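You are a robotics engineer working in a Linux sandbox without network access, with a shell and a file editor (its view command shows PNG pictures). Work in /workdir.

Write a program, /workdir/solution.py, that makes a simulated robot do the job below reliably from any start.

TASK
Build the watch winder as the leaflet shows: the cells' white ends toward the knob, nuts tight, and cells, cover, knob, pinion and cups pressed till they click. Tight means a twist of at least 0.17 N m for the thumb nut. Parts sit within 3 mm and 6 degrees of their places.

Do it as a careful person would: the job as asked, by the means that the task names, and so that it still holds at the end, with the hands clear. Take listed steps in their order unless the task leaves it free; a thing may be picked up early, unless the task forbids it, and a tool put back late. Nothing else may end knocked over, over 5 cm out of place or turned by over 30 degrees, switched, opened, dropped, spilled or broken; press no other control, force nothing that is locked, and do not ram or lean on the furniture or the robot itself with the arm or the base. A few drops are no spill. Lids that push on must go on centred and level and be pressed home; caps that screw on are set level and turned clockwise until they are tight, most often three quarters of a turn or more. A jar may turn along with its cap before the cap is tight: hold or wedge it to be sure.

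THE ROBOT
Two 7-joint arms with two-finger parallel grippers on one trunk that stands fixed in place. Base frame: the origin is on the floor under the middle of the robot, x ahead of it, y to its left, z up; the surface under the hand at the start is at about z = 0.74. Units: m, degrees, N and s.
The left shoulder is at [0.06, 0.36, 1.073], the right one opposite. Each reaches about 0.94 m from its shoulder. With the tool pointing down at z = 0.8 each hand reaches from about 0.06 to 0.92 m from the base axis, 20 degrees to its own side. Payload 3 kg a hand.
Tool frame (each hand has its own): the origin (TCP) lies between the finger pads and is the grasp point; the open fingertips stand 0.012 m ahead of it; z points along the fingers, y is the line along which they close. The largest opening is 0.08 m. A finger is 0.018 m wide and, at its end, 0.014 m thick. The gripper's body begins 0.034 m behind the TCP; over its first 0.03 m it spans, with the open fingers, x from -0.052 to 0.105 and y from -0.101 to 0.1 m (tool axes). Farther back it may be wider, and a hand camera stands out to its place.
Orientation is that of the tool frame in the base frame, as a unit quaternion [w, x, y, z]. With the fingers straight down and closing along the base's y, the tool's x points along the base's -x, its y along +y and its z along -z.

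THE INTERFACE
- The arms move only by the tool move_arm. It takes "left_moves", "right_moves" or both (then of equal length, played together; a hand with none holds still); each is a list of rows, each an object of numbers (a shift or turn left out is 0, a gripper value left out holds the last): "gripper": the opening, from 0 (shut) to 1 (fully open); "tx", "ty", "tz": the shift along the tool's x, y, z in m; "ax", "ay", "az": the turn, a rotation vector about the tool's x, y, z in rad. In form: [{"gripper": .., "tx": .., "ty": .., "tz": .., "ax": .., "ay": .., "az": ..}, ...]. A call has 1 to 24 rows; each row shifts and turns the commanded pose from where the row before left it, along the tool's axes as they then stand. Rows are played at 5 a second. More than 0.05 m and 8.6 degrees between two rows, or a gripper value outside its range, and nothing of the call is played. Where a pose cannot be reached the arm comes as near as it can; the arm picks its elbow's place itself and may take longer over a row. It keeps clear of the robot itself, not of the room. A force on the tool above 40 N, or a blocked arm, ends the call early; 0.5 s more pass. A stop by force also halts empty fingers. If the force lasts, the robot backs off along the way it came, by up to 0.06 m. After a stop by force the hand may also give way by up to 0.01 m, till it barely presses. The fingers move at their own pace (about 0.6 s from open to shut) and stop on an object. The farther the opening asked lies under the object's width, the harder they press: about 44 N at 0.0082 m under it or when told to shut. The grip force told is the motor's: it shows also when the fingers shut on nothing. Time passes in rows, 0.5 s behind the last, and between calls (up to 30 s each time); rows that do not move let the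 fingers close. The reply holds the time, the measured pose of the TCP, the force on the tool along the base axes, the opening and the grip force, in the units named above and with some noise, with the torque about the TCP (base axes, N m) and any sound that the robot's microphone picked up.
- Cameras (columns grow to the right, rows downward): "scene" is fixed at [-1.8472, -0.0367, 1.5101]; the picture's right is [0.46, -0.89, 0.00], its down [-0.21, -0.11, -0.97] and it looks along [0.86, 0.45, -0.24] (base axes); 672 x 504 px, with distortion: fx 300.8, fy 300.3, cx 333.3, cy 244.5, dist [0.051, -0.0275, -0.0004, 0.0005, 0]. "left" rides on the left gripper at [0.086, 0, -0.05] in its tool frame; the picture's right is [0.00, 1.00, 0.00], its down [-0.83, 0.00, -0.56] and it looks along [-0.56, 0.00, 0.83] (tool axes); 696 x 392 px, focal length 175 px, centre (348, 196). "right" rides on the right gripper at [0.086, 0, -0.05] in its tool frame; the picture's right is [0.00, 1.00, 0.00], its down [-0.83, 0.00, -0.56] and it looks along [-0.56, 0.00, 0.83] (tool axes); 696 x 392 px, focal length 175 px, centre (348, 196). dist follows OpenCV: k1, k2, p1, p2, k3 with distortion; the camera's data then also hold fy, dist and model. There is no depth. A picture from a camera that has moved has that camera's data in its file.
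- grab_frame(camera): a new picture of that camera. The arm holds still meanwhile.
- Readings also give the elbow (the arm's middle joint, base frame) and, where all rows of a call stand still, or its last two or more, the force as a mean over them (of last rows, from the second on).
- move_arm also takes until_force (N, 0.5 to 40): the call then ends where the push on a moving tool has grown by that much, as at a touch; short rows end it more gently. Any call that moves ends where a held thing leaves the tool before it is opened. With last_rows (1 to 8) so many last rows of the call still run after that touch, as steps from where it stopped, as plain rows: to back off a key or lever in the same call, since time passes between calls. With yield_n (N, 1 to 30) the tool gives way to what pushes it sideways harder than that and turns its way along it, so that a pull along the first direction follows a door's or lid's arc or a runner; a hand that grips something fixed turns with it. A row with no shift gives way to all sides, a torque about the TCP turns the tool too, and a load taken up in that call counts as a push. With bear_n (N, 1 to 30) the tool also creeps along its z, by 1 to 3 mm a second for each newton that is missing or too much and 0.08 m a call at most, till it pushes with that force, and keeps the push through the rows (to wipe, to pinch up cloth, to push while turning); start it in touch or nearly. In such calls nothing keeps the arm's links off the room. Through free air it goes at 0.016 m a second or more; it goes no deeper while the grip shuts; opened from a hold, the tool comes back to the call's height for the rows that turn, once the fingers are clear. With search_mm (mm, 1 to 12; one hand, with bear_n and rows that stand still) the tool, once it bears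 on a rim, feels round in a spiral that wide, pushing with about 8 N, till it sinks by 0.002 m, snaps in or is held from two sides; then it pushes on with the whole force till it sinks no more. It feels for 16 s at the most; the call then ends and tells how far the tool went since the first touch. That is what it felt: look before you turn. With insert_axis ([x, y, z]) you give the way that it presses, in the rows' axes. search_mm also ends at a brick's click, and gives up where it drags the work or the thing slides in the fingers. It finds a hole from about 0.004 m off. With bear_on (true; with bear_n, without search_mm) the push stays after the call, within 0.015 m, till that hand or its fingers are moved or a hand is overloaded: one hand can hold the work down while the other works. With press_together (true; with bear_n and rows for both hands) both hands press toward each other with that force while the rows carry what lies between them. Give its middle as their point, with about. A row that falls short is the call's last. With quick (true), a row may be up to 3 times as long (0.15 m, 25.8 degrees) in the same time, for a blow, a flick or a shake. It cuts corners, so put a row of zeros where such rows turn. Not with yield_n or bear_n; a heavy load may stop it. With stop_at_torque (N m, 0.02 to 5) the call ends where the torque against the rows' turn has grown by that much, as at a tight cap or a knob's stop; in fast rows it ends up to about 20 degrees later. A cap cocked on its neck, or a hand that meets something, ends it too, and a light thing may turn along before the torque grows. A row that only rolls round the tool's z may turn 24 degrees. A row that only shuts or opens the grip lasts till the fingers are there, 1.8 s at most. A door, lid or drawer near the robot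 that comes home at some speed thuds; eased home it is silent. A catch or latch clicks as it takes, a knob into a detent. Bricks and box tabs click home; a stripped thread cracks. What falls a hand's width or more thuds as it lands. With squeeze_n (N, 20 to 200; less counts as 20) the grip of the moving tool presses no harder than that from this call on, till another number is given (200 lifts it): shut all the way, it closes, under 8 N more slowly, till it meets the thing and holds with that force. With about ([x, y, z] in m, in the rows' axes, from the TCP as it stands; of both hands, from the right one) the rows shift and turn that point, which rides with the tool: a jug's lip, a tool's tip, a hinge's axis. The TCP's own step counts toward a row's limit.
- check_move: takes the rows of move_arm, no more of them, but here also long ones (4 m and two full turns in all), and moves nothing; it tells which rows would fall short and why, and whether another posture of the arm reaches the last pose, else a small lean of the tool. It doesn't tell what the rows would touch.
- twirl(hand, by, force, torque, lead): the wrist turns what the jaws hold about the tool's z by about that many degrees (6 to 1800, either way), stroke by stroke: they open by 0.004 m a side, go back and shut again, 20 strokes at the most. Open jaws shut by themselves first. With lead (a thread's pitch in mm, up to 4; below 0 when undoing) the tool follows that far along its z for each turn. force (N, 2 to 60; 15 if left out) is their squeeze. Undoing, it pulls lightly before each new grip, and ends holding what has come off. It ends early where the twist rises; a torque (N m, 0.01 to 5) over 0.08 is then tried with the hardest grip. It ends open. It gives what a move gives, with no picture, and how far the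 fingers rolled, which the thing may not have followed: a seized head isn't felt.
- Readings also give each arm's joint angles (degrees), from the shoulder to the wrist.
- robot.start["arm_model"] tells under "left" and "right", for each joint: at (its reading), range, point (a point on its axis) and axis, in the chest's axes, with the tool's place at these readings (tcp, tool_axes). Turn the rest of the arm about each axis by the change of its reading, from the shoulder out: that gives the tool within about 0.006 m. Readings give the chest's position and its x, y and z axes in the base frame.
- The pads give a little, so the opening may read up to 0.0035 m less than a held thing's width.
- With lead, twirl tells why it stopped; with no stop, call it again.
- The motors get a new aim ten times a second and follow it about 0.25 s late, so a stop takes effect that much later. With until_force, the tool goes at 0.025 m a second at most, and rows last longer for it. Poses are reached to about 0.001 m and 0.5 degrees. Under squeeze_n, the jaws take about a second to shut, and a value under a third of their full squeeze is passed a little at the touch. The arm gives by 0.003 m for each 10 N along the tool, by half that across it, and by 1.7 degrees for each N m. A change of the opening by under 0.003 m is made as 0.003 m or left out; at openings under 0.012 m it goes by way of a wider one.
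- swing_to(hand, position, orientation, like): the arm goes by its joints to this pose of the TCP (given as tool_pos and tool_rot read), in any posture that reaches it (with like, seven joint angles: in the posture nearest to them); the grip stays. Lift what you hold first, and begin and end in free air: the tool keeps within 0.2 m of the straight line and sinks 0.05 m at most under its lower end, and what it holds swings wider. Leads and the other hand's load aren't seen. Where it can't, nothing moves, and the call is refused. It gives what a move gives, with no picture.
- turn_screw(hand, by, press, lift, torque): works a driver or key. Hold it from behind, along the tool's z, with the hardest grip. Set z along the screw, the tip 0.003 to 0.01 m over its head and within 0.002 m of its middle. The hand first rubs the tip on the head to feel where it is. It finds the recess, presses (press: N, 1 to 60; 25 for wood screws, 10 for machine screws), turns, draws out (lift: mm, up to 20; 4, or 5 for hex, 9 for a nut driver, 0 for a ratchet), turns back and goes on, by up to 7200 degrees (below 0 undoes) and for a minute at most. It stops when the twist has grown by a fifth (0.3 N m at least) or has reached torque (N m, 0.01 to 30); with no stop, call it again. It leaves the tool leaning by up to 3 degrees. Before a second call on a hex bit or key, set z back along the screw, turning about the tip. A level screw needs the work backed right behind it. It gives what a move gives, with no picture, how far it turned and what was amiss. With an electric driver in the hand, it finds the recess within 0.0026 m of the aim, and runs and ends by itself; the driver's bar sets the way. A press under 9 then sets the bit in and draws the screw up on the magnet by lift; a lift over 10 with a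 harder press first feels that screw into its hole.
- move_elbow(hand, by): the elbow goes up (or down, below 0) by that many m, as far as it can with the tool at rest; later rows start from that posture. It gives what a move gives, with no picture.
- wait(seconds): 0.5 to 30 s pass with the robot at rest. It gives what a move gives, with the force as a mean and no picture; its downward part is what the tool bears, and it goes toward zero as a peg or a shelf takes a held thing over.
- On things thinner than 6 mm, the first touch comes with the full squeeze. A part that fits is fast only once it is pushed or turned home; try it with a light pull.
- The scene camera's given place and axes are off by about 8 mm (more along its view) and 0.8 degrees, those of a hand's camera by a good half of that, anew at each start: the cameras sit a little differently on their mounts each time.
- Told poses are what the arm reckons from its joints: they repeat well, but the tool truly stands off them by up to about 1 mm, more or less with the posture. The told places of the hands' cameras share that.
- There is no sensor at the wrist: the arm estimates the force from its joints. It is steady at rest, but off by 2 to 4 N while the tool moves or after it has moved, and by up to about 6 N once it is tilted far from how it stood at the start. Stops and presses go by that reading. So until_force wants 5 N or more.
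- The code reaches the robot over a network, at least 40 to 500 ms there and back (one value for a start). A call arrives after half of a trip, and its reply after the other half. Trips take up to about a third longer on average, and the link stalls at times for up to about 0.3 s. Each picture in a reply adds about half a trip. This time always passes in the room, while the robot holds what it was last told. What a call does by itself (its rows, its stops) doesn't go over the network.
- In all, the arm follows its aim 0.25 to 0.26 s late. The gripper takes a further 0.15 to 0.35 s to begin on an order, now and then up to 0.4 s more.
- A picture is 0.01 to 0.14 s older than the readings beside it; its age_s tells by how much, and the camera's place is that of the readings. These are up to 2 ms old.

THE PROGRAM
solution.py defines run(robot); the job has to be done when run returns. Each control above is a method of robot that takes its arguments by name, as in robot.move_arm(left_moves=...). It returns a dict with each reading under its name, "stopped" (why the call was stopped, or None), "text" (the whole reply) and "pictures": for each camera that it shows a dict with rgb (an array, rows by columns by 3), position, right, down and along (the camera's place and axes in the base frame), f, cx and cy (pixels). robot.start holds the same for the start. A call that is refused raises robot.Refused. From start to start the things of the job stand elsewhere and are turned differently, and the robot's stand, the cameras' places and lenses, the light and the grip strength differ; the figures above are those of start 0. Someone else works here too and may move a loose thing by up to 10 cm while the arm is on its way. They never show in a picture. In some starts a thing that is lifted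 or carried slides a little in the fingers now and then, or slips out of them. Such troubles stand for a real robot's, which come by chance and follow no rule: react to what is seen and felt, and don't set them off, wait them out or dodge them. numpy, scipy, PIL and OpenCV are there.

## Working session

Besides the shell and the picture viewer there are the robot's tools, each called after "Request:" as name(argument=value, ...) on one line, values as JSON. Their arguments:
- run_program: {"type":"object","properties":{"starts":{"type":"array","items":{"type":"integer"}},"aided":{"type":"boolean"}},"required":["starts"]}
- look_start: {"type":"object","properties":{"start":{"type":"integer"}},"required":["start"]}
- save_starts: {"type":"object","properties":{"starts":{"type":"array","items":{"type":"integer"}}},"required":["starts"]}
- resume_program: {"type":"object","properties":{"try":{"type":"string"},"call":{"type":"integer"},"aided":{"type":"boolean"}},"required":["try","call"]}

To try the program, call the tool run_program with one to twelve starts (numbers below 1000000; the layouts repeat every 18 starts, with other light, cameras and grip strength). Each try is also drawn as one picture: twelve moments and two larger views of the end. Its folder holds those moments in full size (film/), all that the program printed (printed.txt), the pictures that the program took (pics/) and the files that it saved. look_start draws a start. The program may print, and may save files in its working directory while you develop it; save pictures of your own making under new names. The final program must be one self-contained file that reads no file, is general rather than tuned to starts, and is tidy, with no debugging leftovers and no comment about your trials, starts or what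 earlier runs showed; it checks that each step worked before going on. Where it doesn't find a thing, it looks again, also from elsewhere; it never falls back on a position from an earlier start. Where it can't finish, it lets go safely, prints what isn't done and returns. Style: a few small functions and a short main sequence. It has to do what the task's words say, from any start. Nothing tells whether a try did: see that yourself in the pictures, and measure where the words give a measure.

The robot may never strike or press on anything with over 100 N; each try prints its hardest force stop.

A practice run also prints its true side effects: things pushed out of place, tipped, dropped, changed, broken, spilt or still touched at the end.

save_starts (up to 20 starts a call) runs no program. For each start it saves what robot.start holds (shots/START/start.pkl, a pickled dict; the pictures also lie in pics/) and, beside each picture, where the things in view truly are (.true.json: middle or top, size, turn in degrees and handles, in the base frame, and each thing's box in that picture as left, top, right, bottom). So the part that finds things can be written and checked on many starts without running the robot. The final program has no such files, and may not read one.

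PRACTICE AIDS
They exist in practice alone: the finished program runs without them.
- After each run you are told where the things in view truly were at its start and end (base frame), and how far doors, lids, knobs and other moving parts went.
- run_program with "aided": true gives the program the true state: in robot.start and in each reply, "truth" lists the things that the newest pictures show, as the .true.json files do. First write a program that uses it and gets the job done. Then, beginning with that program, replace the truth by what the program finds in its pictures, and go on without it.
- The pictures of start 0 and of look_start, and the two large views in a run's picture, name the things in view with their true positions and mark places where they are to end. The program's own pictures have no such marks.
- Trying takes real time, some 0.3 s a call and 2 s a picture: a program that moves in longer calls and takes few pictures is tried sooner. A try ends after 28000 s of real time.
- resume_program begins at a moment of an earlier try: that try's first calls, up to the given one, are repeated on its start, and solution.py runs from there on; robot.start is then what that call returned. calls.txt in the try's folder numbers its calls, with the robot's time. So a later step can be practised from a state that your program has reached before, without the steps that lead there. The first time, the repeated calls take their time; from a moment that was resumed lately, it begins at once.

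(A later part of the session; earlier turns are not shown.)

```bash
cd /workdir; wc -l src/*.py; cat src/g_steps.py
```

```text
  146 src/a_geometry.py
  201 src/b_parts.py
  130 src/c_edges.py
  155 src/c_search.py
   84 src/c_tumble.py
  140 src/d_arm.py
  261 src/e_bench.py
  238 src/f_plans.py
  330 src/g_steps.py
 1685 total


# ---------------------------------------------------------------- taking and setting down

def approach(bench, grasp):
    """Looks at a thing twice on the way down to it; tells whether it lies as the grasp was chosen for."""
    arm, thing, chosen, views = grasp.arm, grasp.thing, grasp.tool, []
    for height in (TRAVEL, chosen[2, 3] + 55 * MM):
        bench.travel(arm, at_height(grasp.tool, height), opening=grasp.width + 10 * MM)
        views.append(arm.look())
        update_around(bench, views[-1], thing.place)
        if not alike(chosen, grasp.tool):
            return False
    if measure(thing, views[-1:], bench.things(but=thing)) < 0.3:
        bench.loose.remove(thing)
        raise Trouble(f"the {thing.kind.name} is not where it was")
    if thing.kind in WATCHES and not turn_to_crown(thing, views):
        turn_to_crown(thing, views + look_round(bench, thing), lead=0)
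        bench.travel(arm, views[-1].tool, opening=grasp.width + 10 * MM)
    return alike(chosen, grasp.tool) and has_room(bench, grasp, 0, 1.03)


def pick(bench, grasp):
    """Takes a thing up; tells whether it was there to be taken in that grasp."""
    arm, thing = grasp.arm, grasp.thing
    for other in bench.arms:
        other.handled = thing if other is arm else None
    if not approach(bench, grasp):
        return False
    bench.loose.remove(thing)
    bench.failed.append(grasp.tool)
    arm.sink(raised(grasp.tool, 35 * MM), grasp.tool)
    arm.settle(grasp.tool)
    arm.grip(0, squeeze=20)
    if not max(grasp.width - 8.5 * MM, 6.5 * MM) < arm.opening < grasp.width + 2.5 * MM:
        arm.let_go()
        raise Trouble(f"the fingers did not close on the {thing.kind.name}")
    bench.failed.pop()
    held = np.linalg.inv(grasp.offset)
    held[[0, 2], 3] = carry(np.linalg.inv(arm.tool), thing.place)[[0, 2]]
    grasp.offset, arm.grasp = np.linalg.inv(held), grasp
    arm.lift(0.02)
    check_hold(grasp, arm.look())
    return True


def set_down(bench, grasp, place):
    arm, thing, goal = grasp.arm, grasp.thing, place @ grasp.offset
    bench.travel(arm, bench.over(arm, goal))
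    update_around(bench, arm.look(), place[:3, 3])
    if any(Thing(thing.kind, place).touches(other, 5 * MM) for other in bench.things()):
        raise Trouble(f"the place for the {thing.kind.name} is taken")
    arm.move(raised(goal, -0.5 * MM), step=4 * MM, until_force=6)
    if arm.tool[2, 3] > goal[2, 3] + grasp.sag:
        grasp.sag = arm.tool[2, 3] - goal[2, 3] + 3 * MM
        bench.shunned.append(Thing(thing.kind, place))
        raise Trouble(f"the {thing.kind.name} met something on its way down")
    arm.let_go()
    arm.handled = settled(thing.kind, place)
    bench.loose.append(arm.handled)


def relocate(bench, grasp, place):
    """Takes a thing up and sets it down elsewhere. One that lay awry is then looked at closely, unless it now stands on end."""
    if pick(bench, grasp):
        set_down(bench, grasp, place)
        if (grasp.thing.kind.tilt or grasp.thing.perched) and not grasp.arm.handled.kind.tall:
            inspect(bench, [grasp.arm.handled])


def slide(bench, touch, steps):
    """Draws a thing into the open with the fingertips pressed on its top."""
    arm, thing = touch.arm, touch.thing
    if approach(bench, touch):
        bench.loose.remove(thing)
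        arm.grip(touch.width)
        arm.press(touch.tool)
        arm.follow([step @ arm.tool for step in steps], step=4 * MM, bear_n=14)
        arm.lift()
        inspect(bench, [Thing(thing.kind, steps[-1] @ thing.pose), thing])


def shift(bench, thing, seat=None, keep_clear=()):
    """Moves a thing to a free place on the table; if no hand gets at it, what is in the way goes first, or it is slid out."""
    for utmost, gain in ((0.5, np.inf if thing.perched else 0.01), (1, -np.inf)):
        first = first_to_move(bench, thing, utmost)
        for grasp in itertools.islice(pinches(bench, first, utmost), 4 * bool(first)):
            place = landing(bench, grasp, seat, keep_clear) if first is thing else landing(bench, grasp, None, [first, *keep_clear])
            if place is not None:
                return relocate(bench, grasp, place)
        touch, steps = slide_route(bench, thing, gain)
        if touch:
            return slide(bench, touch, steps)
    bench.loose.remove(thing)
    raise Trouble(f"no hand can bring the {thing.kind.name} nearer")


def stand_up(bench, thing, seat):
    """Turns a toppled thing back by about a right angle."""
    for grasp in turning_grasps(bench, thing):
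        place = turnover(bench, grasp)
        if place is not None:
            return relocate(bench, grasp, place)
    return shift(bench, thing, seat)


def take(bench, seat):
    """Takes up a part in a grasp that brings it to its seat, by way of other places if need be."""
    for _ in range(12):
        parts = bench.parts(seat.kind)
        if not parts:
            raise Trouble(f"the {seat.kind.name} is not to be seen")
        part = min(parts, key=lambda part: apart(part.pose, seat.on(bench.base.pose)) - part.perched)
        grasp = not part.perched and direct_grasp(bench, parts, seat)
        if not grasp:
            (stand_up if part.kind.tilt and not part.perched else shift)(bench, part, seat)
        elif pick(bench, grasp):
            return grasp
    raise Trouble(f"the {seat.kind.name} could not be taken up")


def drag_base(bench, route):
    """Slides the base along the route by its motor pocket and its front edge."""
    grasp = base_grasp(bench, route)
    arm = grasp.arm
    for height in (TRAVEL, TABLE + 0.07):
        bench.travel(arm, at_height(grasp.tool, height), opening=grasp.width + 8.5 * MM)
        if locate_base(bench, [arm.look()]) > 10 * MM:
            return
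    arm.settle(raised(grasp.tool, 35 * MM))
    if arm.press(raised(grasp.tool, 4 * MM)) > 0 and arm.wiggle(grasp.tool) > 4 * MM:
        raise Trouble("the finger did not find the motor's pocket")
    arm.move(at_height(arm.tool, grasp.tool[2, 3]))
    arm.grip(0)
    for step in route:
        if not arm.move(step @ grasp.offset, step=8 * MM):
            break
    bench.base.pose = at_height(levelled(grasp.load.pose), TABLE)
    arm.let_go()
    bench.travel(arm, at_height(arm.tool, TRAVEL))
    locate_base(bench, [arm.look()])


def bring_base_in_reach(bench):
    for _ in range(8):
        if workable(bench, bench.base.pose):
            return
        route, in_way = base_route(bench)
        if in_way:
            shift(bench, in_way[0], keep_clear=[Thing(BASE, step) for step in route])
        else:
            drag_base(bench, route)
    raise Trouble("the base is still out of reach")


# ---------------------------------------------------------------- fitting

def aim(bench, grasp, seat):
    """Brings a held part down over its seat, measuring the base on the way."""
    arm = grasp.arm
    for _ in range(3):
        turns = seatings(bench, grasp, seat)
        if not turns:
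            break
        grasp.offset, bench.last_grasp, arm.clicked = pose(yaw=turns[0][1]) @ grasp.offset, grasp, False
        bench.travel(arm, bench.over(arm, bench.goal(grasp, seat)))
        if locate_base(bench, [arm.look()]) < 6 * MM:
            arm.sink(raised(bench.goal(grasp, seat), (seat.guide + 12) * MM))
            view = arm.look()
            if check_hold(grasp, view) < 0.15:
                raise Trouble(f"the {seat.kind.name} sits askew in the fingers")
            if locate_base(bench, [view]) < 6 * MM:
                return
    raise Trouble(f"the {seat.kind.name} does not get to its seat")


def check_hold(grasp, view):
    """Makes up for a part having slid down in the fingers, or a watch having turned; returns how well it is seen there."""
    load = grasp.load
    slides = [(0, 0, -sunk) for sunk in np.arange(4, (load.kind.height - grasp.offset[2, 3]) / MM + 11, 4)]
    agreement = best_fit(load, [view], (), (4, 2, 1.5), (0.4, 0.4, 4, 0, 0, 0), slides)
    sunk = grasp.load.place[2] - load.place[2]
    if sunk > 1.5 * MM:
        grasp.offset = raised(grasp.offset, sunk)
    if load.kind in WATCHES and turn_to_crown(load, [view]):
        grasp.offset = pose(yaw=yaw_of(grasp.load.pose) - yaw_of(load.pose)) @ grasp.offset
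    return agreement


def insert(arm, seat, goal):
    """Feels a held part onto its guide and pushes it down; a nut is left on top of its thread."""
    hung = (seat.stop + 3) * MM
    for search in (3, 4, 5):
        arm.settle(raised(goal, (seat.guide + 3) * MM))
        height = arm.press(goal)
        if height > hung:
            height = arm.wiggle(goal, search)
        if height < hung:
            break
    else:
        raise Trouble(f"the {seat.kind.name} does not go in")
    if seat.kind is not NUT and (seat.click or height > 1.5 * MM) and not arm.clicked:
        arm.grip(0)
        arm.press(at_height(arm.tool, goal[2, 3]), 12 if seat.kind.shiny else 24)


def press_home(arm, seat, goal):
    """Presses a part with the shut fingertips till it clicks."""
    top = at_height(goal, TABLE + (seat.place[2] + seat.click + 12) * MM)
    arm.grip(0)
    arm.settle(raised(top, 12 * MM))
    for force in (6, 26, 33):
        if arm.press(top, force) > (seat.stop + 2) * MM or arm.clicked:
            break
    arm.lift()
    if not arm.clicked:
        raise Trouble(f"the {seat.kind.name} does not click")


def screw_down(arm, goal):
    """Spins a nut down in strokes over the wrist's whole range, and tightens it by the twist."""
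    roll, rows = 23.9, 11
    start = hand_pose(goal[:3, 3] + (0, 0, 1.5 * MM), arm.easy_yaw(goal[:3, 3]) + roll * rows / 2)
    arm.grasp = None
    for _ in range(8):
        arm.grip(0.03)
        arm.play([{"az": -np.radians(roll)}] * max(1, round((roll * rows / 2 - arm.wrist_turn(arm.tool)) / roll)))
        arm.move(start)
        arm.settle(start)
        arm.play([{"gripper": 0}] + [{"az": np.radians(roll), "tz": roll / 360 * MM}] * rows, squeeze_n=25)
    arm.grip(0.03)
    arm.play([{"az": -np.radians(roll)}] * 5)
    stops = 0
    for _ in range(5):
        arm.settle(hand_pose(start[:3, 3], arm.easy_yaw(goal[:3, 3])))
        arm.call(arm.robot.twirl, hand=arm.name, by=720, force=60, torque=0.25, lead=1)
        stops += "torque asked" in arm.text
        if stops == 2:
            return
    raise Trouble("the thumb nut does not come tight")


def seen_in_seat(bench, arm, seat):
    """The part that the arm's camera sees in or just over a seat, if there is one."""
    part, views = Thing(seat.kind, raised(seat.on(bench.base.pose), seat.stop / 3 * MM)), [arm.look()]
    agreement = refine([part], views, (1, 1, 3, 0, 0, 0), [bench.base, *bench.seated()], (5, 3, 2, 1.5))
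    if seat.kind in WATCHES:
        turn_to_crown(part, views)
    return part if agreement > 0.3 else None


def confirm(bench, arm, seat):
    """Looks whether a part that has been let go lies in its seat; one that stands high or turned counts as loose again."""
    part = seen_in_seat(bench, arm, seat)
    if not part:
        raise Trouble(f"the {seat.kind.name} is not in its seat")
    error = np.linalg.inv(seat.on(bench.base.pose)) @ part.pose
    if error[2, 3] > 3.5 * MM or abs(yaw_of(error)) > 5.5:
        bench.loose.append(part)
        raise Trouble(f"the {seat.kind.name} does not sit right")


def left_in_seat(bench, seat):
    """Whether an earlier attempt has left a missing part in its seat; the hand stays over it."""
    grasp = bench.last_grasp
    if not (grasp and bench.missing(seat.kind)):
        return False
    bench.travel(grasp.arm, raised(bench.goal(grasp, seat), (seat.stop + 40) * MM), opening=grasp.width + 10 * MM)
    locate_base(bench, [grasp.arm.look()])
    return grasp.arm.clicked or bool(seen_in_seat(bench, grasp.arm, seat))


def fit(bench, seat):
    """Takes a part, puts it in its seat and makes it fast."""
    if not left_in_seat(bench, seat):
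        grasp = take(bench, seat)
        aim(bench, grasp, seat)
        insert(grasp.arm, seat, bench.goal(grasp, seat))
    arm, goal = bench.last_grasp.arm, bench.goal(bench.last_grasp, seat)
    if seat.kind is NUT:
        screw_down(arm, goal)
    arm.let_go()
    if not seat.click:
        confirm(bench, arm, seat)
    elif not arm.clicked:
        press_home(arm, seat, goal)
    bench.done.append(seat)
    bench.last_grasp = None


# ---------------------------------------------------------------- the job

def free_hands(bench):
    """Sets down whatever a hand still holds."""
    for arm in bench.arms:
        if arm.grasp:
            place = landing(bench, arm.grasp)
            if place is None:
                raise Trouble(f"there is no room to set the {arm.grasp.thing.kind.name} down")
            arm.lift()
            set_down(bench, arm.grasp, place)
            inspect(bench, [arm.handled])


def persist(bench, step, *arguments, attempts=10):
    """Runs a step with free hands; if it fails, again after a new look round."""
    for attempt in range(attempts):
        try:
            free_hands(bench)
            if attempt or not bench.surveys:
                survey(bench)
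            return step(bench, *arguments)
        except (Trouble, ValueError, IndexError, cv2.error) as trouble:
            print(f"Attempt {attempt + 1}: {trouble}.")
    raise Trouble("the attempts are used up")


def run(robot):
    bench = Bench(robot)
    try:
        persist(bench, bring_base_in_reach)
        for seat in SEATS:
            persist(bench, fit, seat)
        print("The watch winder is built.")
    except Trouble as trouble:
        print(f"Stopped: {trouble}. Not fitted: {', '.join(seat.kind.name for seat in SEATS[len(bench.done):])}.")
    try:
        persist(bench, Bench.park, attempts=3)
    except Trouble:
        print("The arms are not parked.")
```

```bash
cd /workdir; cat src/d_arm.py; cat dev/build.sh; cat dev/ed.py
```

```text
# ---------------------------------------------------------------- the arms

def hand_pose(position, yaw, lean=(0, 0, 0)):
    """The tool pointing down at a yaw, then leaned by a rotation vector in degrees."""
    return pose(position, turn=Rotation.from_rotvec(lean, degrees=True).as_matrix() @ pose(yaw=yaw)[:3, :3] @ DOWN)


def lean_of(tool):
    axis = np.cross([0, 0, -1], tool[:3, 2])
    return unit(axis) * np.degrees(np.arctan2(np.linalg.norm(axis), -tool[2, 2]))


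class Arm:
    """An arm with its gripper, its camera and the grasp in which it holds something."""

    def __init__(self, robot, name, side):
        self.robot, self.name, self.side = robot, name, side
        self.shoulder = np.array([0.06, 0.36 * side, 1.073])
        self.parking = hand_pose((0.35, 0.55 * side, 1.05), 0)
        self.mount, self.grasp, self.handled, self.clicked, self.stuck = np.eye(4), None, None, False, False
        self.read(robot.start)

    def read(self, reply):
        w, x, y, z = reply[f"{self.name}_tool_rot"]
        self.tool = pose(reply[f"{self.name}_tool_pos"], turn=Rotation.from_quat([x, y, z, w]).as_matrix())
        self.opening, self.text = reply[f"{self.name}_grip_width"], reply.get("text", "")
        self.askew = abs(reply[f"{self.name}_joint angles"][2]) > 60 or abs(reply[f"{self.name}_joint angles"][4]) > 120
        self.clicked |= "snap" in self.text

    def call(self, control, **arguments):
        """Runs one of the robot's controls; tells whether nothing stopped the arm."""
        try:
            reply = control(**arguments)
        except self.robot.Refused as refusal:
            raise Trouble(f"the robot refused: {refusal}") from refusal
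        self.read(reply)
        if self.grasp and ("left the tool" in self.text or self.opening < 3 * MM):
            self.handled, self.grasp = self.grasp.load, None
            raise Trouble(f"the {self.handled.kind.name} slipped out of the fingers")
        return not reply["stopped"]

    def easy_yaw(self, point):
        """The tool's yaw over a point with the last joint in the middle of its range."""
        return np.degrees(np.arctan2(point[1] - self.shoulder[1], point[0] - self.shoulder[0])) - 45 * self.side

    def wrist_turn(self, tool):
        return wrap(yaw_of(tool[:3, :3] @ DOWN) - self.easy_yaw(tool[:3, 3]))

    def strain(self, tool):
        """How near a pose is to the limits of the wrist's turn and bend, the stretch and the way across the body; 1 is at them."""
        flange = tool[:3, 3] - 0.2104 * tool[:3, 2] - self.shoulder
        across, along = np.linalg.norm(np.cross(flange, tool[:3, 2])) - 0.088, flange @ tool[:3, 2]
        stretch = np.hypot(across, along)
        bend = np.degrees(np.arctan2(across, along) - np.arccos(min((stretch ** 2 + 0.0476) / (0.7856 * stretch), 1))) - 12
        turn = abs(self.wrist_turn(tool)) + 0.5 * np.linalg.norm(lean_of(tool))
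        inward = unit((self.shoulder - tool[:3, 3])[:2]) @ tool[:2, 2]
        return np.maximum([turn / 152, (30 - bend) / 56, inward / 0.38, abs(stretch - 0.468) / 0.24, -self.side * tool[1, 3] / 0.26], 0)

    def path(self, start, target, step):
        """Poses on the straight way to the target, turning the way that the wrist allows."""
        ends = np.array([[*end[:3, 3], self.wrist_turn(end) + self.easy_yaw(end[:3, 3]), *lean_of(end)] for end in (start, target)])
        change = ends[1] - ends[0]
        count = int(max(np.linalg.norm(change[:3]) / step, (abs(change[3]) + np.linalg.norm(change[4:])) / 8)) + 1
        return [hand_pose(state[:3], state[3], state[4:]) for state in np.linspace(*ends, count + 1)]

    def play(self, rows, **options):
        return self.call(self.robot.move_arm, **{f"{self.name}_moves": rows}, **options)

    def follow(self, stops, step=0.04, opening=None, **options):
        poses, rows = [self.tool], []
        for stop in stops:
            poses += self.path(poses[-1], stop, step)[1:]
        for before, after in zip(poses, poses[1:]):
            shift = np.linalg.inv(before) @ after
            values = [*shift[:3, 3], *Rotation.from_matrix(shift[:3, :3]).as_rotvec()]
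            rows.append(dict(zip(("tx", "ty", "tz", "ax", "ay", "az"), map(float, values))))
        if opening is not None:
            rows[0]["gripper"] = opening / 0.08
        return all(self.play(rows[first:first + 24], **options) for first in range(0, len(rows), 24))

    def move(self, target, step=0.04, **options):
        return self.follow([target], step, **options)

    def is_at(self, target, slack):
        return abs(self.tool - target)[:3, 3].max() < slack and abs(self.tool - target).max() < 0.05

    def go(self, target, step=0.04):
        """A move through free air, which has to arrive."""
        if not (self.is_at(target, 3 * MM) or self.move(target, step) and self.is_at(target, 8 * MM)):
            self.stuck = True
            raise Trouble(f"the {self.name} arm did not get where it was sent")

    def straighten(self):
        """Brings elbow and wrist back to their usual posture, at a place where the tool hardly has to swing for it."""
        ready, self.stuck = hand_pose(self.shoulder + (0.545, 0, 0), 0), False
        self.move(at_height(self.tool, max(self.tool[2, 3], TABLE + 0.2)))
        self.move(raised(ready, -0.04))
        self.call(self.robot.move_elbow, hand=self.name, by=0.3)
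        self.call(self.robot.swing_to, hand=self.name, position=ready[:3, 3].tolist(), orientation=[0, 0, 1, 0], like=[0, 0, 0, 118, 0, 62, 0])

    def settle(self, target):
        """Corrects what the joints leave over at the target."""
        for _ in range(5):
            error = abs(self.tool - target)
            if (error[:3, 3] < (0.25 * MM, 0.25 * MM, 0.7 * MM)).all() and error.max() < 0.003 or not self.move(target):
                break

    def sink(self, *stops):
        """Goes down slowly where something unseen might be met; a touch ends it."""
        self.follow(stops, step=5 * MM, until_force=8)
        if self.tool[2, 3] > stops[-1][2, 3] + 2.5 * MM:
            raise Trouble(f"the {self.name} hand met something on its way down")

    def press(self, goal, force=6):
        """Goes down toward the goal till something bears with the force; returns the height that is left."""
        self.move(raised(goal, -(1 + force * 0.6) * MM), step=2 * MM, until_force=force)
        return self.tool[2, 3] - goal[2, 3]

    def wiggle(self, goal, search=3):
        """Feels round for the way into a hole; returns the height that is left."""
        self.play([{}] * 6, bear_n=8, search_mm=search)
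        return self.tool[2, 3] - goal[2, 3]

    def grip(self, opening, squeeze=200):
        self.play([{"gripper": opening / 0.08}], squeeze_n=squeeze)

    def lift(self, height=0.03):
        target = raised(self.tool, height)
        if not self.move(target, step=10 * MM):
            self.go(target, step=4 * MM)

    def let_go(self):
        self.grasp = None
        self.grip(min(self.opening + 7 * MM, 0.08))
        self.lift()

    def look(self):
        return View(self.robot.grab_frame(camera=self.name)["pictures"][self.name], self)
#!/bin/sh
# build.sh [extra files]: solution.py = src + extras
cd /workdir && cat src/*.py "$@" > solution.py && python3 -c "import ast;ast.parse(open('/workdir/solution.py').read())" && wc -l solution.py
def _p(f): return '/workdir/'+f if '/' in f else f'/workdir/src/{f}.py'
def sub(f,a,b):
    f=_p(f); s=open(f).read(); assert s.count(a)==1,(f,a,s.count(a)); open(f,'w').write(s.replace(a,b))
def between(f,a,b,new):
    f=_p(f); s=open(f).read(); i=s.index(a); j=s.index(b,i) if b else len(s); open(f,'w').write(s[:i]+new+s[j:])
```

```bash
cd /workdir; cat src/e_bench.py; cat src/a_geometry.py
```

```text
# ---------------------------------------------------------------- the bench and the ways over it

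TRAVEL = TABLE + 0.15
BEYOND_DOUBT = 70  # evidence that chance does not give in three close views


class Bench:
    """The arms and what is known of the table and the things on it."""

    def __init__(self, robot):
        self.arms = [Arm(robot, "left", 1), Arm(robot, "right", -1)]
        self.table = self.leaflet = self.base = self.last_grasp = None
        self.rests, self.loose, self.done, self.lost, self.shunned, self.failed = [], [], [], [], [], []
        self.surveys, self.stocked = 0, False

    def seated(self):
        return [Thing(seat.kind, seat.on(self.base.pose)) for seat in self.done]

    def top(self):
        """How high what has been built stands."""
        return max(thing.place[2] + thing.kind.height for thing in (self.base, *self.seated()))

    def things(self, but=None):
        return [thing for thing in (self.leaflet, self.base, *self.rests, *self.seated(), *self.loose) if thing and thing is not but]

    def without(self, *things):
        """The bench as it would be with these loose things gone."""
        cleared = copy(self)
        cleared.loose = [thing for thing in self.loose if thing not in things]
        return cleared

    def parts(self, kind):
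        return [thing for thing in self.loose if thing.kind.upright is kind]

    def missing(self, kind):
        return sum(seat.kind is kind for seat in SEATS[len(self.done):]) - len(self.parts(kind))

    def claimed(self, but=None):
        """The things that leave no room for another one."""
        return [thing for thing in self.things(but) if thing.kind is not BRIDGE_REST]

    def goal(self, grasp, seat):
        """The tool's pose when a grasped part lies in its seat."""
        return seat.on(self.base.pose) @ grasp.offset

    def loads(self):
        return [Thing(arm.grasp.thing.kind, arm.grasp.load.pose, 2 * MM) for arm in self.arms if arm.grasp]

    def chart(self, views, *bounds):
        return Chart(views, self.table, [self.leaflet, *self.loads()], *bounds)

    def allows(self, arm, tool, opening=0.08, but=None, limit=1.0, margin=3 * MM):
        """Whether the arm reaches the pose with its hand clear of the table and of all things but one."""
        hand = [Thing(kind, tool) for kind in (hand_shape(round(opening / MM)), HOUSING)]
        fingers, housing = (carry(tool, piece.kind.corners)[:, 2].min() - TABLE for piece in hand)
        return (arm.strain(tool).max() < limit and fingers > -1 * MM and housing > 2.5 * MM
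                and not any(piece.touches(thing, margin) for piece in hand for thing in self.things(but)))

    def over(self, arm, tool):
        """The pose raised for crossing the table. A load goes low, so that it cannot fall far, and rises near the base."""
        if not arm.grasp:
            return at_height(tool, max(tool[2, 3], TRAVEL))
        points = carry(tool, np.vstack([carry(np.linalg.inv(arm.grasp.offset), arm.grasp.thing.kind.cloud), HOUSING.cloud]))
        beyond = np.linalg.norm((points - self.base.place)[:, :2], axis=1) - BASE.size
        floor = np.interp(beyond, (0, 0.06), (self.top() + 0.016, TABLE + 0.05))
        return raised(tool, max(0, (floor - points[:, 2]).max()))

    def travel(self, arm, target, opening=None):
        """Takes the hand up, across and down to the target, with the other arm out of the way."""
        for other in self.arms:
            if other is not arm and target is not arm.parking and apart(other.tool, other.parking) > 0.02:
                self.travel(other, other.parking)
        if arm.stuck or arm.askew and not arm.grasp:
            arm.straighten()
        arm.go(self.over(arm, arm.tool))
        for detour in ([], [pose((0.55 - tool[0, 3], 0, 0)) @ tool for tool in (arm.tool, target)]):
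            stops = [at_height(arm.tool, TABLE) if arm.grasp else arm.tool, *detour, target]
            way = [self.over(arm, tool) for start, end in zip(stops, stops[1:]) for tool in arm.path(start, end, 0.04)[1:]]
            if all(self.allows(arm, tool, limit=1.03) for tool in way[:-1]):
                break
        if not arm.follow(way, 0.022 if arm.grasp else 0.048, opening):
            raise Trouble(f"the {arm.name} arm met something on its way")
        arm.go(way[-1])
        if target[2, 3] < way[-1][2, 3] - 5 * MM:
            arm.sink(target)
        arm.go(target)

    def park(self):
        for arm in self.arms:
            self.travel(arm, arm.parking)


# ---------------------------------------------------------------- looking round

def look_from(bench, arm, tools):
    views = []
    for tool in tools:
        if bench.allows(arm, tool, margin=15 * MM):
            bench.travel(arm, bench.over(arm, tool), opening=0.08)
            if tool[2, 3] < TRAVEL:
                arm.move(tool, step=5 * MM, until_force=8)
            views.append(arm.look())
    return views


def sweep(bench, arm, rows):
    """Views of the arm's half of the table, leaning back for its near edge; each survey takes them from other places."""
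    shift = (0, 0.05, -0.04)[bench.surveys % 3]
    return look_from(bench, arm, [hand_pose((x, (y + shift) * arm.side, TABLE + 0.19), 0, (0, 15 * (x < 0.5), 0))
                                  for k, x in enumerate(rows) for y in (0.42, 0.14)[::(-1) ** k]])


def calibrate(bench, arm, marks):
    """Fits the camera's mount to views of large things from several sides."""
    outward = np.append((bench.base.place - arm.shoulder)[:2], 0)
    stretch, outward = min(np.linalg.norm(outward), 0.74), unit(outward)
    yaw, lean = arm.easy_yaw(bench.base.place) + 45 * arm.side, 20 * np.cross((0, 0, 1), outward)
    plans = [[at_height(hand_pose(arm.shoulder + outward * (stretch - back - more), yaw + turn, lean * leaned), TRAVEL)
              for more, turn, leaned in ((0, -90, 0), (0, 0, 0), (0, 90, 0), (0.08, 0, 0), (0.05, 0, 1))]
             for back in np.arange(0, 0.3, 0.02)]
    views = look_from(bench, arm, max(plans, key=lambda tools: sum(bench.allows(arm, tool, margin=15 * MM) for tool in tools)))
    if len(views) < 3:
        raise Trouble(f"the {arm.name} camera gets too few views of the base")
    for reaches in ((16, 12, 8), (10, 6, 4), (8, 5, 3), (5, 3, 2, 1.5)):
        agreement = refine(marks, views, (5, 5, 0, 0, 0, 3), marks, reaches, mount_play=(5, 5, 5, 1, 1, 1))
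    if agreement < 0.4:
        arm.mount = np.eye(4)
        raise Trouble(f"the {arm.name} camera's pictures do not agree")


def locate_base(bench, views):
    """Measures the base anew, and searches the same views for it if it seems to have been moved; returns by how much."""
    trials, blockers = [Thing(BASE_IN_DETAIL, bench.base.pose)], [*bench.seated(), *bench.loose, *bench.loads()]
    ratings = [measure(trials[0], views, blockers, (8, 4, 2, 1.5))]
    if ratings[0] < 0.5:
        for found in bench.chart(views).find(BASE, [bench.leaflet], 1, least=0.08):
            trials.append(Thing(BASE_IN_DETAIL, found.pose @ pose(yaw=180 * (found.pose[:3, 0] @ bench.base.pose[:3, 0] < 0))))
            ratings.append(measure(trials[1], views, bench.loads()) - 0.05)
    if max(ratings) < 0.35:
        raise Trouble("the base is not where it was")
    before, bench.base.pose = bench.base.pose, trials[np.argmax(ratings)].pose
    return apart(before, bench.base.pose)


def guess(bench, views, kind, *bounds):
    """Ratings and fits of a kind wherever the views show no known thing, the best first."""
    known = bench.claimed() if kind is BRIDGE else bench.things()
    return sorted(Chart(views, bench.table, known, *bounds).guesses(kind, known), key=lambda pair: -pair[0]) if views else []


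def guess_any_pose(bench, views, thing):
    """Ratings and fits of a part that may lie on or against other things near its supposed place."""
    kind, known = thing.kind.upright, bench.things()
    chart = Chart(views, None, (), thing.place[:2] - 0.07, thing.place[:2] + 0.07)
    for trial in tumble(chart, kind.postures[-1] if kind is MOTOR else kind, known):
        refine([trial], views, (3, 3, 3, 8, 8, 5), known, (4, 3, 2, 1.5))
        if rests_among(trial, known):
            yield evidence_in_clutter(trial, views, known), in_posture(trial)


def around(thing, reach):
    return thing.place[:2] - thing.kind.size - reach, thing.place[:2] + thing.kind.size + reach


def look_round(bench, thing):
    """Close views of a thing from three sides."""
    arm = min(bench.arms, key=lambda arm: arm.strain(hand_pose(thing.place, arm.easy_yaw(thing.place))).max())
    inward, views = unit((arm.shoulder - thing.place) * (1, 1, 0)), []
    lowest = bench.top() + thing.kind.upright.height + 0.026 if apart(thing.pose, bench.base.pose) < BASE.size else TABLE + 0.07
    for turn in np.array((-100, 0, 100)) + 20 * (bench.surveys % 3 - 1):
        tools = [at_height(hand_pose(thing.place + inward * back, arm.easy_yaw(thing.place) + turn), lowest + rise)
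                 for rise in (0, 0.04, 0.08) for back in (0, 0.04, 0.08, 0.12)]
        views += look_from(bench, arm, [tool for tool in tools if bench.allows(arm, tool, margin=15 * MM)][:1])
    return views


def inspect(bench, places):
    """Looks closely for a part at up to four of the places, till it is seen beyond doubt, and notes how it lies."""
    tried, fits = [], [(0, None)]
    for thing in places:
        if len(tried) < 4 and all(apart(thing.pose, other.pose) > 0.04 for other in tried) and max(fit[0] for fit in fits) < BEYOND_DOUBT:
            tried.append(thing)
            views = look_round(bench, thing)
            bench.loose = [other for other in bench.loose if other is not thing]
            fits += guess(bench, views, thing.kind.upright, *around(thing, 0.045))
            if views and max(fit[0] for fit in fits) < BEYOND_DOUBT:
                fits += guess_any_pose(bench, views, thing)
    bench.loose += filter(None, [max(fits, key=lambda fit: fit[0])[1]])


def recover(bench, views, kind):
    """Seeks a missing part where such a one was last handled, and then where the views make it likeliest."""
    bench.lost += [arm.handled for arm in bench.arms if arm.handled and arm.handled not in bench.loose + bench.lost]
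    places = [thing for thing in bench.lost[::-1] if thing.kind.upright is kind]
    inspect(bench, places[:2] + [part for _, part in guess(bench, views, kind)])


def take_stock(bench, views, kinds):
    """Finds the table, the leaflet, the base, the bridge, the rests and the parts of the given kinds afresh."""
    bench.table, bench.leaflet = Chart(views, high=(1.2, 0.64)).table()
    chart = bench.chart(views)
    found = chart.find(BASE, [bench.leaflet], 1, least=0.08)
    if not found:
        raise Trouble("the base is not to be seen")
    bench.base, bench.loose = found[0], chart.find(BRIDGE, [bench.leaflet, *found], 1)
    turn_to_front(bench.base, views)
    bench.rests = chart.find(CELL_REST, [bench.leaflet, bench.base, *bench.loose], 1)
    for kind in filter(bench.missing, kinds):
        bench.loose += chart.find(kind, bench.claimed(), bench.missing(kind))
    bench.rests += [Thing(BRIDGE_REST, at_height(bridge.pose, TABLE)) for bridge in bench.parts(BRIDGE)]


def update_stock(bench, views):
    chart = bench.chart(views)
    locate_base(bench, views)
    bench.rests = [rest for rest in bench.rests if rest.kind is BRIDGE_REST]
    for thing in bench.loose + bench.rests:
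        track(bench, thing, chart.nearest(thing))
    bench.rests += chart.find(CELL_REST, [bench.leaflet, bench.base, *bench.rests], 1)


def survey(bench):
    """Looks over the whole table: the near half first, which tells where the leaflet stands."""
    bench.surveys += 1
    views = [view for arm in bench.arms for view in sweep(bench, arm, (0.4, 0.58))]
    if not bench.stocked:
        bench.table, bench.leaflet = Chart(views, high=(1.2, 0.64)).table()
    views += [view for arm in bench.arms[::-1] for view in sweep(bench, arm, (0.71, 0.82))]
    if bench.stocked:
        update_stock(bench, views)
    else:
        take_stock(bench, views, (CUP, LARGE_GEAR))
        for arm in bench.arms:
            calibrate(bench, arm, [bench.base, *bench.loose])
        take_stock(bench, views, PARTS)
        bench.stocked = True
    for kind in PARTS:
        for _ in range(bench.missing(kind)):
            recover(bench, views, kind)


def track(bench, thing, views):
    """Measures a loose thing anew unless it is hidden, and searches round its place if it seems to have been moved."""
    others, trial = [*bench.things(but=thing), *bench.loads()], Thing(thing.kind, thing.pose)
    if sum(len(outline(thing, view, others)[0]) for view in views) < 25:
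        return
    agreement = measure(trial, views, others)
    if agreement < 0.5:
        for found in bench.chart(views, *around(thing, 0.125)).find(thing.kind, bench.claimed(but=thing), 1):
            if measure(found, views, others) > agreement + 0.1:
                trial, agreement = found, 1
    if agreement > 0.3:
        thing.pose = pose(trial.place, turn=thing.pose[:3, :3]) if thing.kind.round and not thing.perched else trial.pose


def update_around(bench, view, place):
    for thing in bench.loose:
        if np.linalg.norm(thing.place - place) < 0.14 and view.frames(view.project(thing.place), 10):
            track(bench, thing, [view])
"""Builds the watch winder in the order of its leaflet, guided by the hand cameras, force and sound."""
import itertools
from copy import copy
from dataclasses import dataclass
from functools import lru_cache

import cv2
import numpy as np
from numpy.lib.stride_tricks import sliding_window_view
from scipy.ndimage import median_filter
from scipy.spatial import cKDTree
from scipy.spatial.transform import Rotation
from scipy.stats import siegelslopes

MM = 0.001
TABLE = 0.74
DOWN = np.diag([-1.0, 1.0, -1.0])


class Trouble(Exception):
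    """A step did not work."""


# ---------------------------------------------------------------- poses and solids

def pose(position=(0, 0, 0), yaw=0.0, turn=None):
    """A 4 x 4 pose from a position and a yaw in degrees, or a rotation matrix."""
    result = np.eye(4)
    result[:3, :3] = Rotation.from_euler("z", yaw, degrees=True).as_matrix() if turn is None else turn
    result[:3, 3] = position
    return result


def carry(frame, points):
    return np.asarray(points) @ frame[:3, :3].T + frame[:3, 3]


def yaw_of(frame):
    return np.degrees(np.arctan2(frame[1, 0] - frame[0, 1], frame[0, 0] + frame[1, 1]))


def raised(frame, height):
    return pose((0, 0, height)) @ frame


def at_height(frame, height):
    return raised(frame, height - frame[2, 3])


def levelled(frame):
    return pose(frame[:3, 3], yaw_of(frame))


def apart(first, second):
    """The level distance between two poses."""
    return np.linalg.norm((first - second)[:2, 3])


def alike(first, second, turn=0.1):
    """Whether two poses are within a few mm and a turn (rad) of each other."""
    return apart(first, second) < 6 * MM and abs(first - second).max() < turn


def wrap(angle, period=360):
    return (angle + period / 2) % period - period / 2


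def unit(vectors):
    return vectors / np.maximum(np.linalg.norm(vectors, axis=-1, keepdims=True), 1e-12)


class Solid:
    """A convex solid between two rings of corners (mm), with points along its edges.

    `edges` says which of them a camera can make out: l(ow ring), h(igh ring), s(ides).
    """

    def __init__(self, low, high, edges="lhs"):
        low, high = np.array(low, float) * MM, np.array(high, float) * MM
        self.corners = np.vstack([low, high])
        along = np.roll(low, -1, 0) - low
        top = unit(np.cross(along[0], along[1]))
        sides = unit(np.cross(along, high - low))
        self.normals = np.vstack([sides, -top, top])
        self.offsets = (self.normals * np.vstack([low, low[0], high[0]])).sum(1)
        rows = []
        for i in range(len(low)):
            lines = {"l": (low[i - 1], low[i], -top, True), "h": (high[i - 1], high[i], top, True),
                     "s": (low[i], high[i], sides[i], len(low) < 8)}
            for start, end, face, sharp in (lines[key] for key in edges):
                count = int(np.clip(np.linalg.norm(end - start) / (2 * MM), 1, 60))
                rows += [[*(start + (end - start) * (k + 0.5) / count), *unit(end - start), *sides[i - 1], *face, sharp]
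                         for k in range(count)]
        self.edges = np.array(rows).reshape(-1, 13)
        self.cloud, self.wires = np.vstack([self.corners.mean(0), self.wire_frame(10 * MM)]), self.wire_frame(1.5 * MM)

    def wire_frame(self, spacing):
        low, high = np.split(self.corners, 2)
        lines = zip([*low, *high, *low], [*np.roll(low, 1, 0), *np.roll(high, 1, 0), *high])
        return np.vstack([np.linspace(a, b, int(np.linalg.norm(b - a) / spacing) + 1, False) for a, b in lines])

    def moved(self, frame, edges="lhs"):
        return Solid(*np.split(carry(frame, self.corners) / MM, 2), edges)

    def holds(self, points, margin):
        return (points @ self.normals.T < self.offsets + margin).all(-1)

    def hides(self, points, eye, margin):
        """Whether the lines from the points to the eye pass through the solid."""
        gap = self.offsets + margin - points @ self.normals.T
        rate = (eye - points) @ self.normals.T
        reach = gap / np.where(abs(rate) < 1e-12, 1e-12, rate)
        enter = np.where(rate < 0, reach, 0).max(1)
        leave = np.where(rate >= 0, reach, 1).min(1)
        return enter < leave


def box(length, width, z0, z1, x=0, y=0, edges="lhs"):
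    ring = [(x + a * length / 2, y + b * width / 2) for a, b in ((1, -1), (1, 1), (-1, 1), (-1, -1))]
    return Solid([(*c, z0) for c in ring], [(*c, z1) for c in ring], edges)


def circle(diameter):
    angles = np.linspace(0, 2 * np.pi, 40 if diameter > 20 else 24, endpoint=False)
    return np.stack([np.cos(angles), np.sin(angles)], 1) * diameter / 2


def disc(diameter, z0, z1, x=0, y=0, edges="lhs"):
    ring = circle(diameter) + (x, y)
    return Solid([(*c, z0) for c in ring], [(*c, z1) for c in ring], edges)


def mark(diameter, z, x=0, y=0):
    """The rim of a hole or dial in a top face."""
    return disc(diameter, z - 0.01, z, x, y, "h")


def bore(diameter):
    """The rim of a hole in the underside."""
    return disc(diameter, 0, 0.01, edges="l")


def rod(diameter, x0, x1):
    """A cylinder that lies along x."""
    ring = circle(diameter) + (0, diameter / 2)
    return Solid([(x0, *c) for c in ring], [(x1, *c) for c in ring])
```

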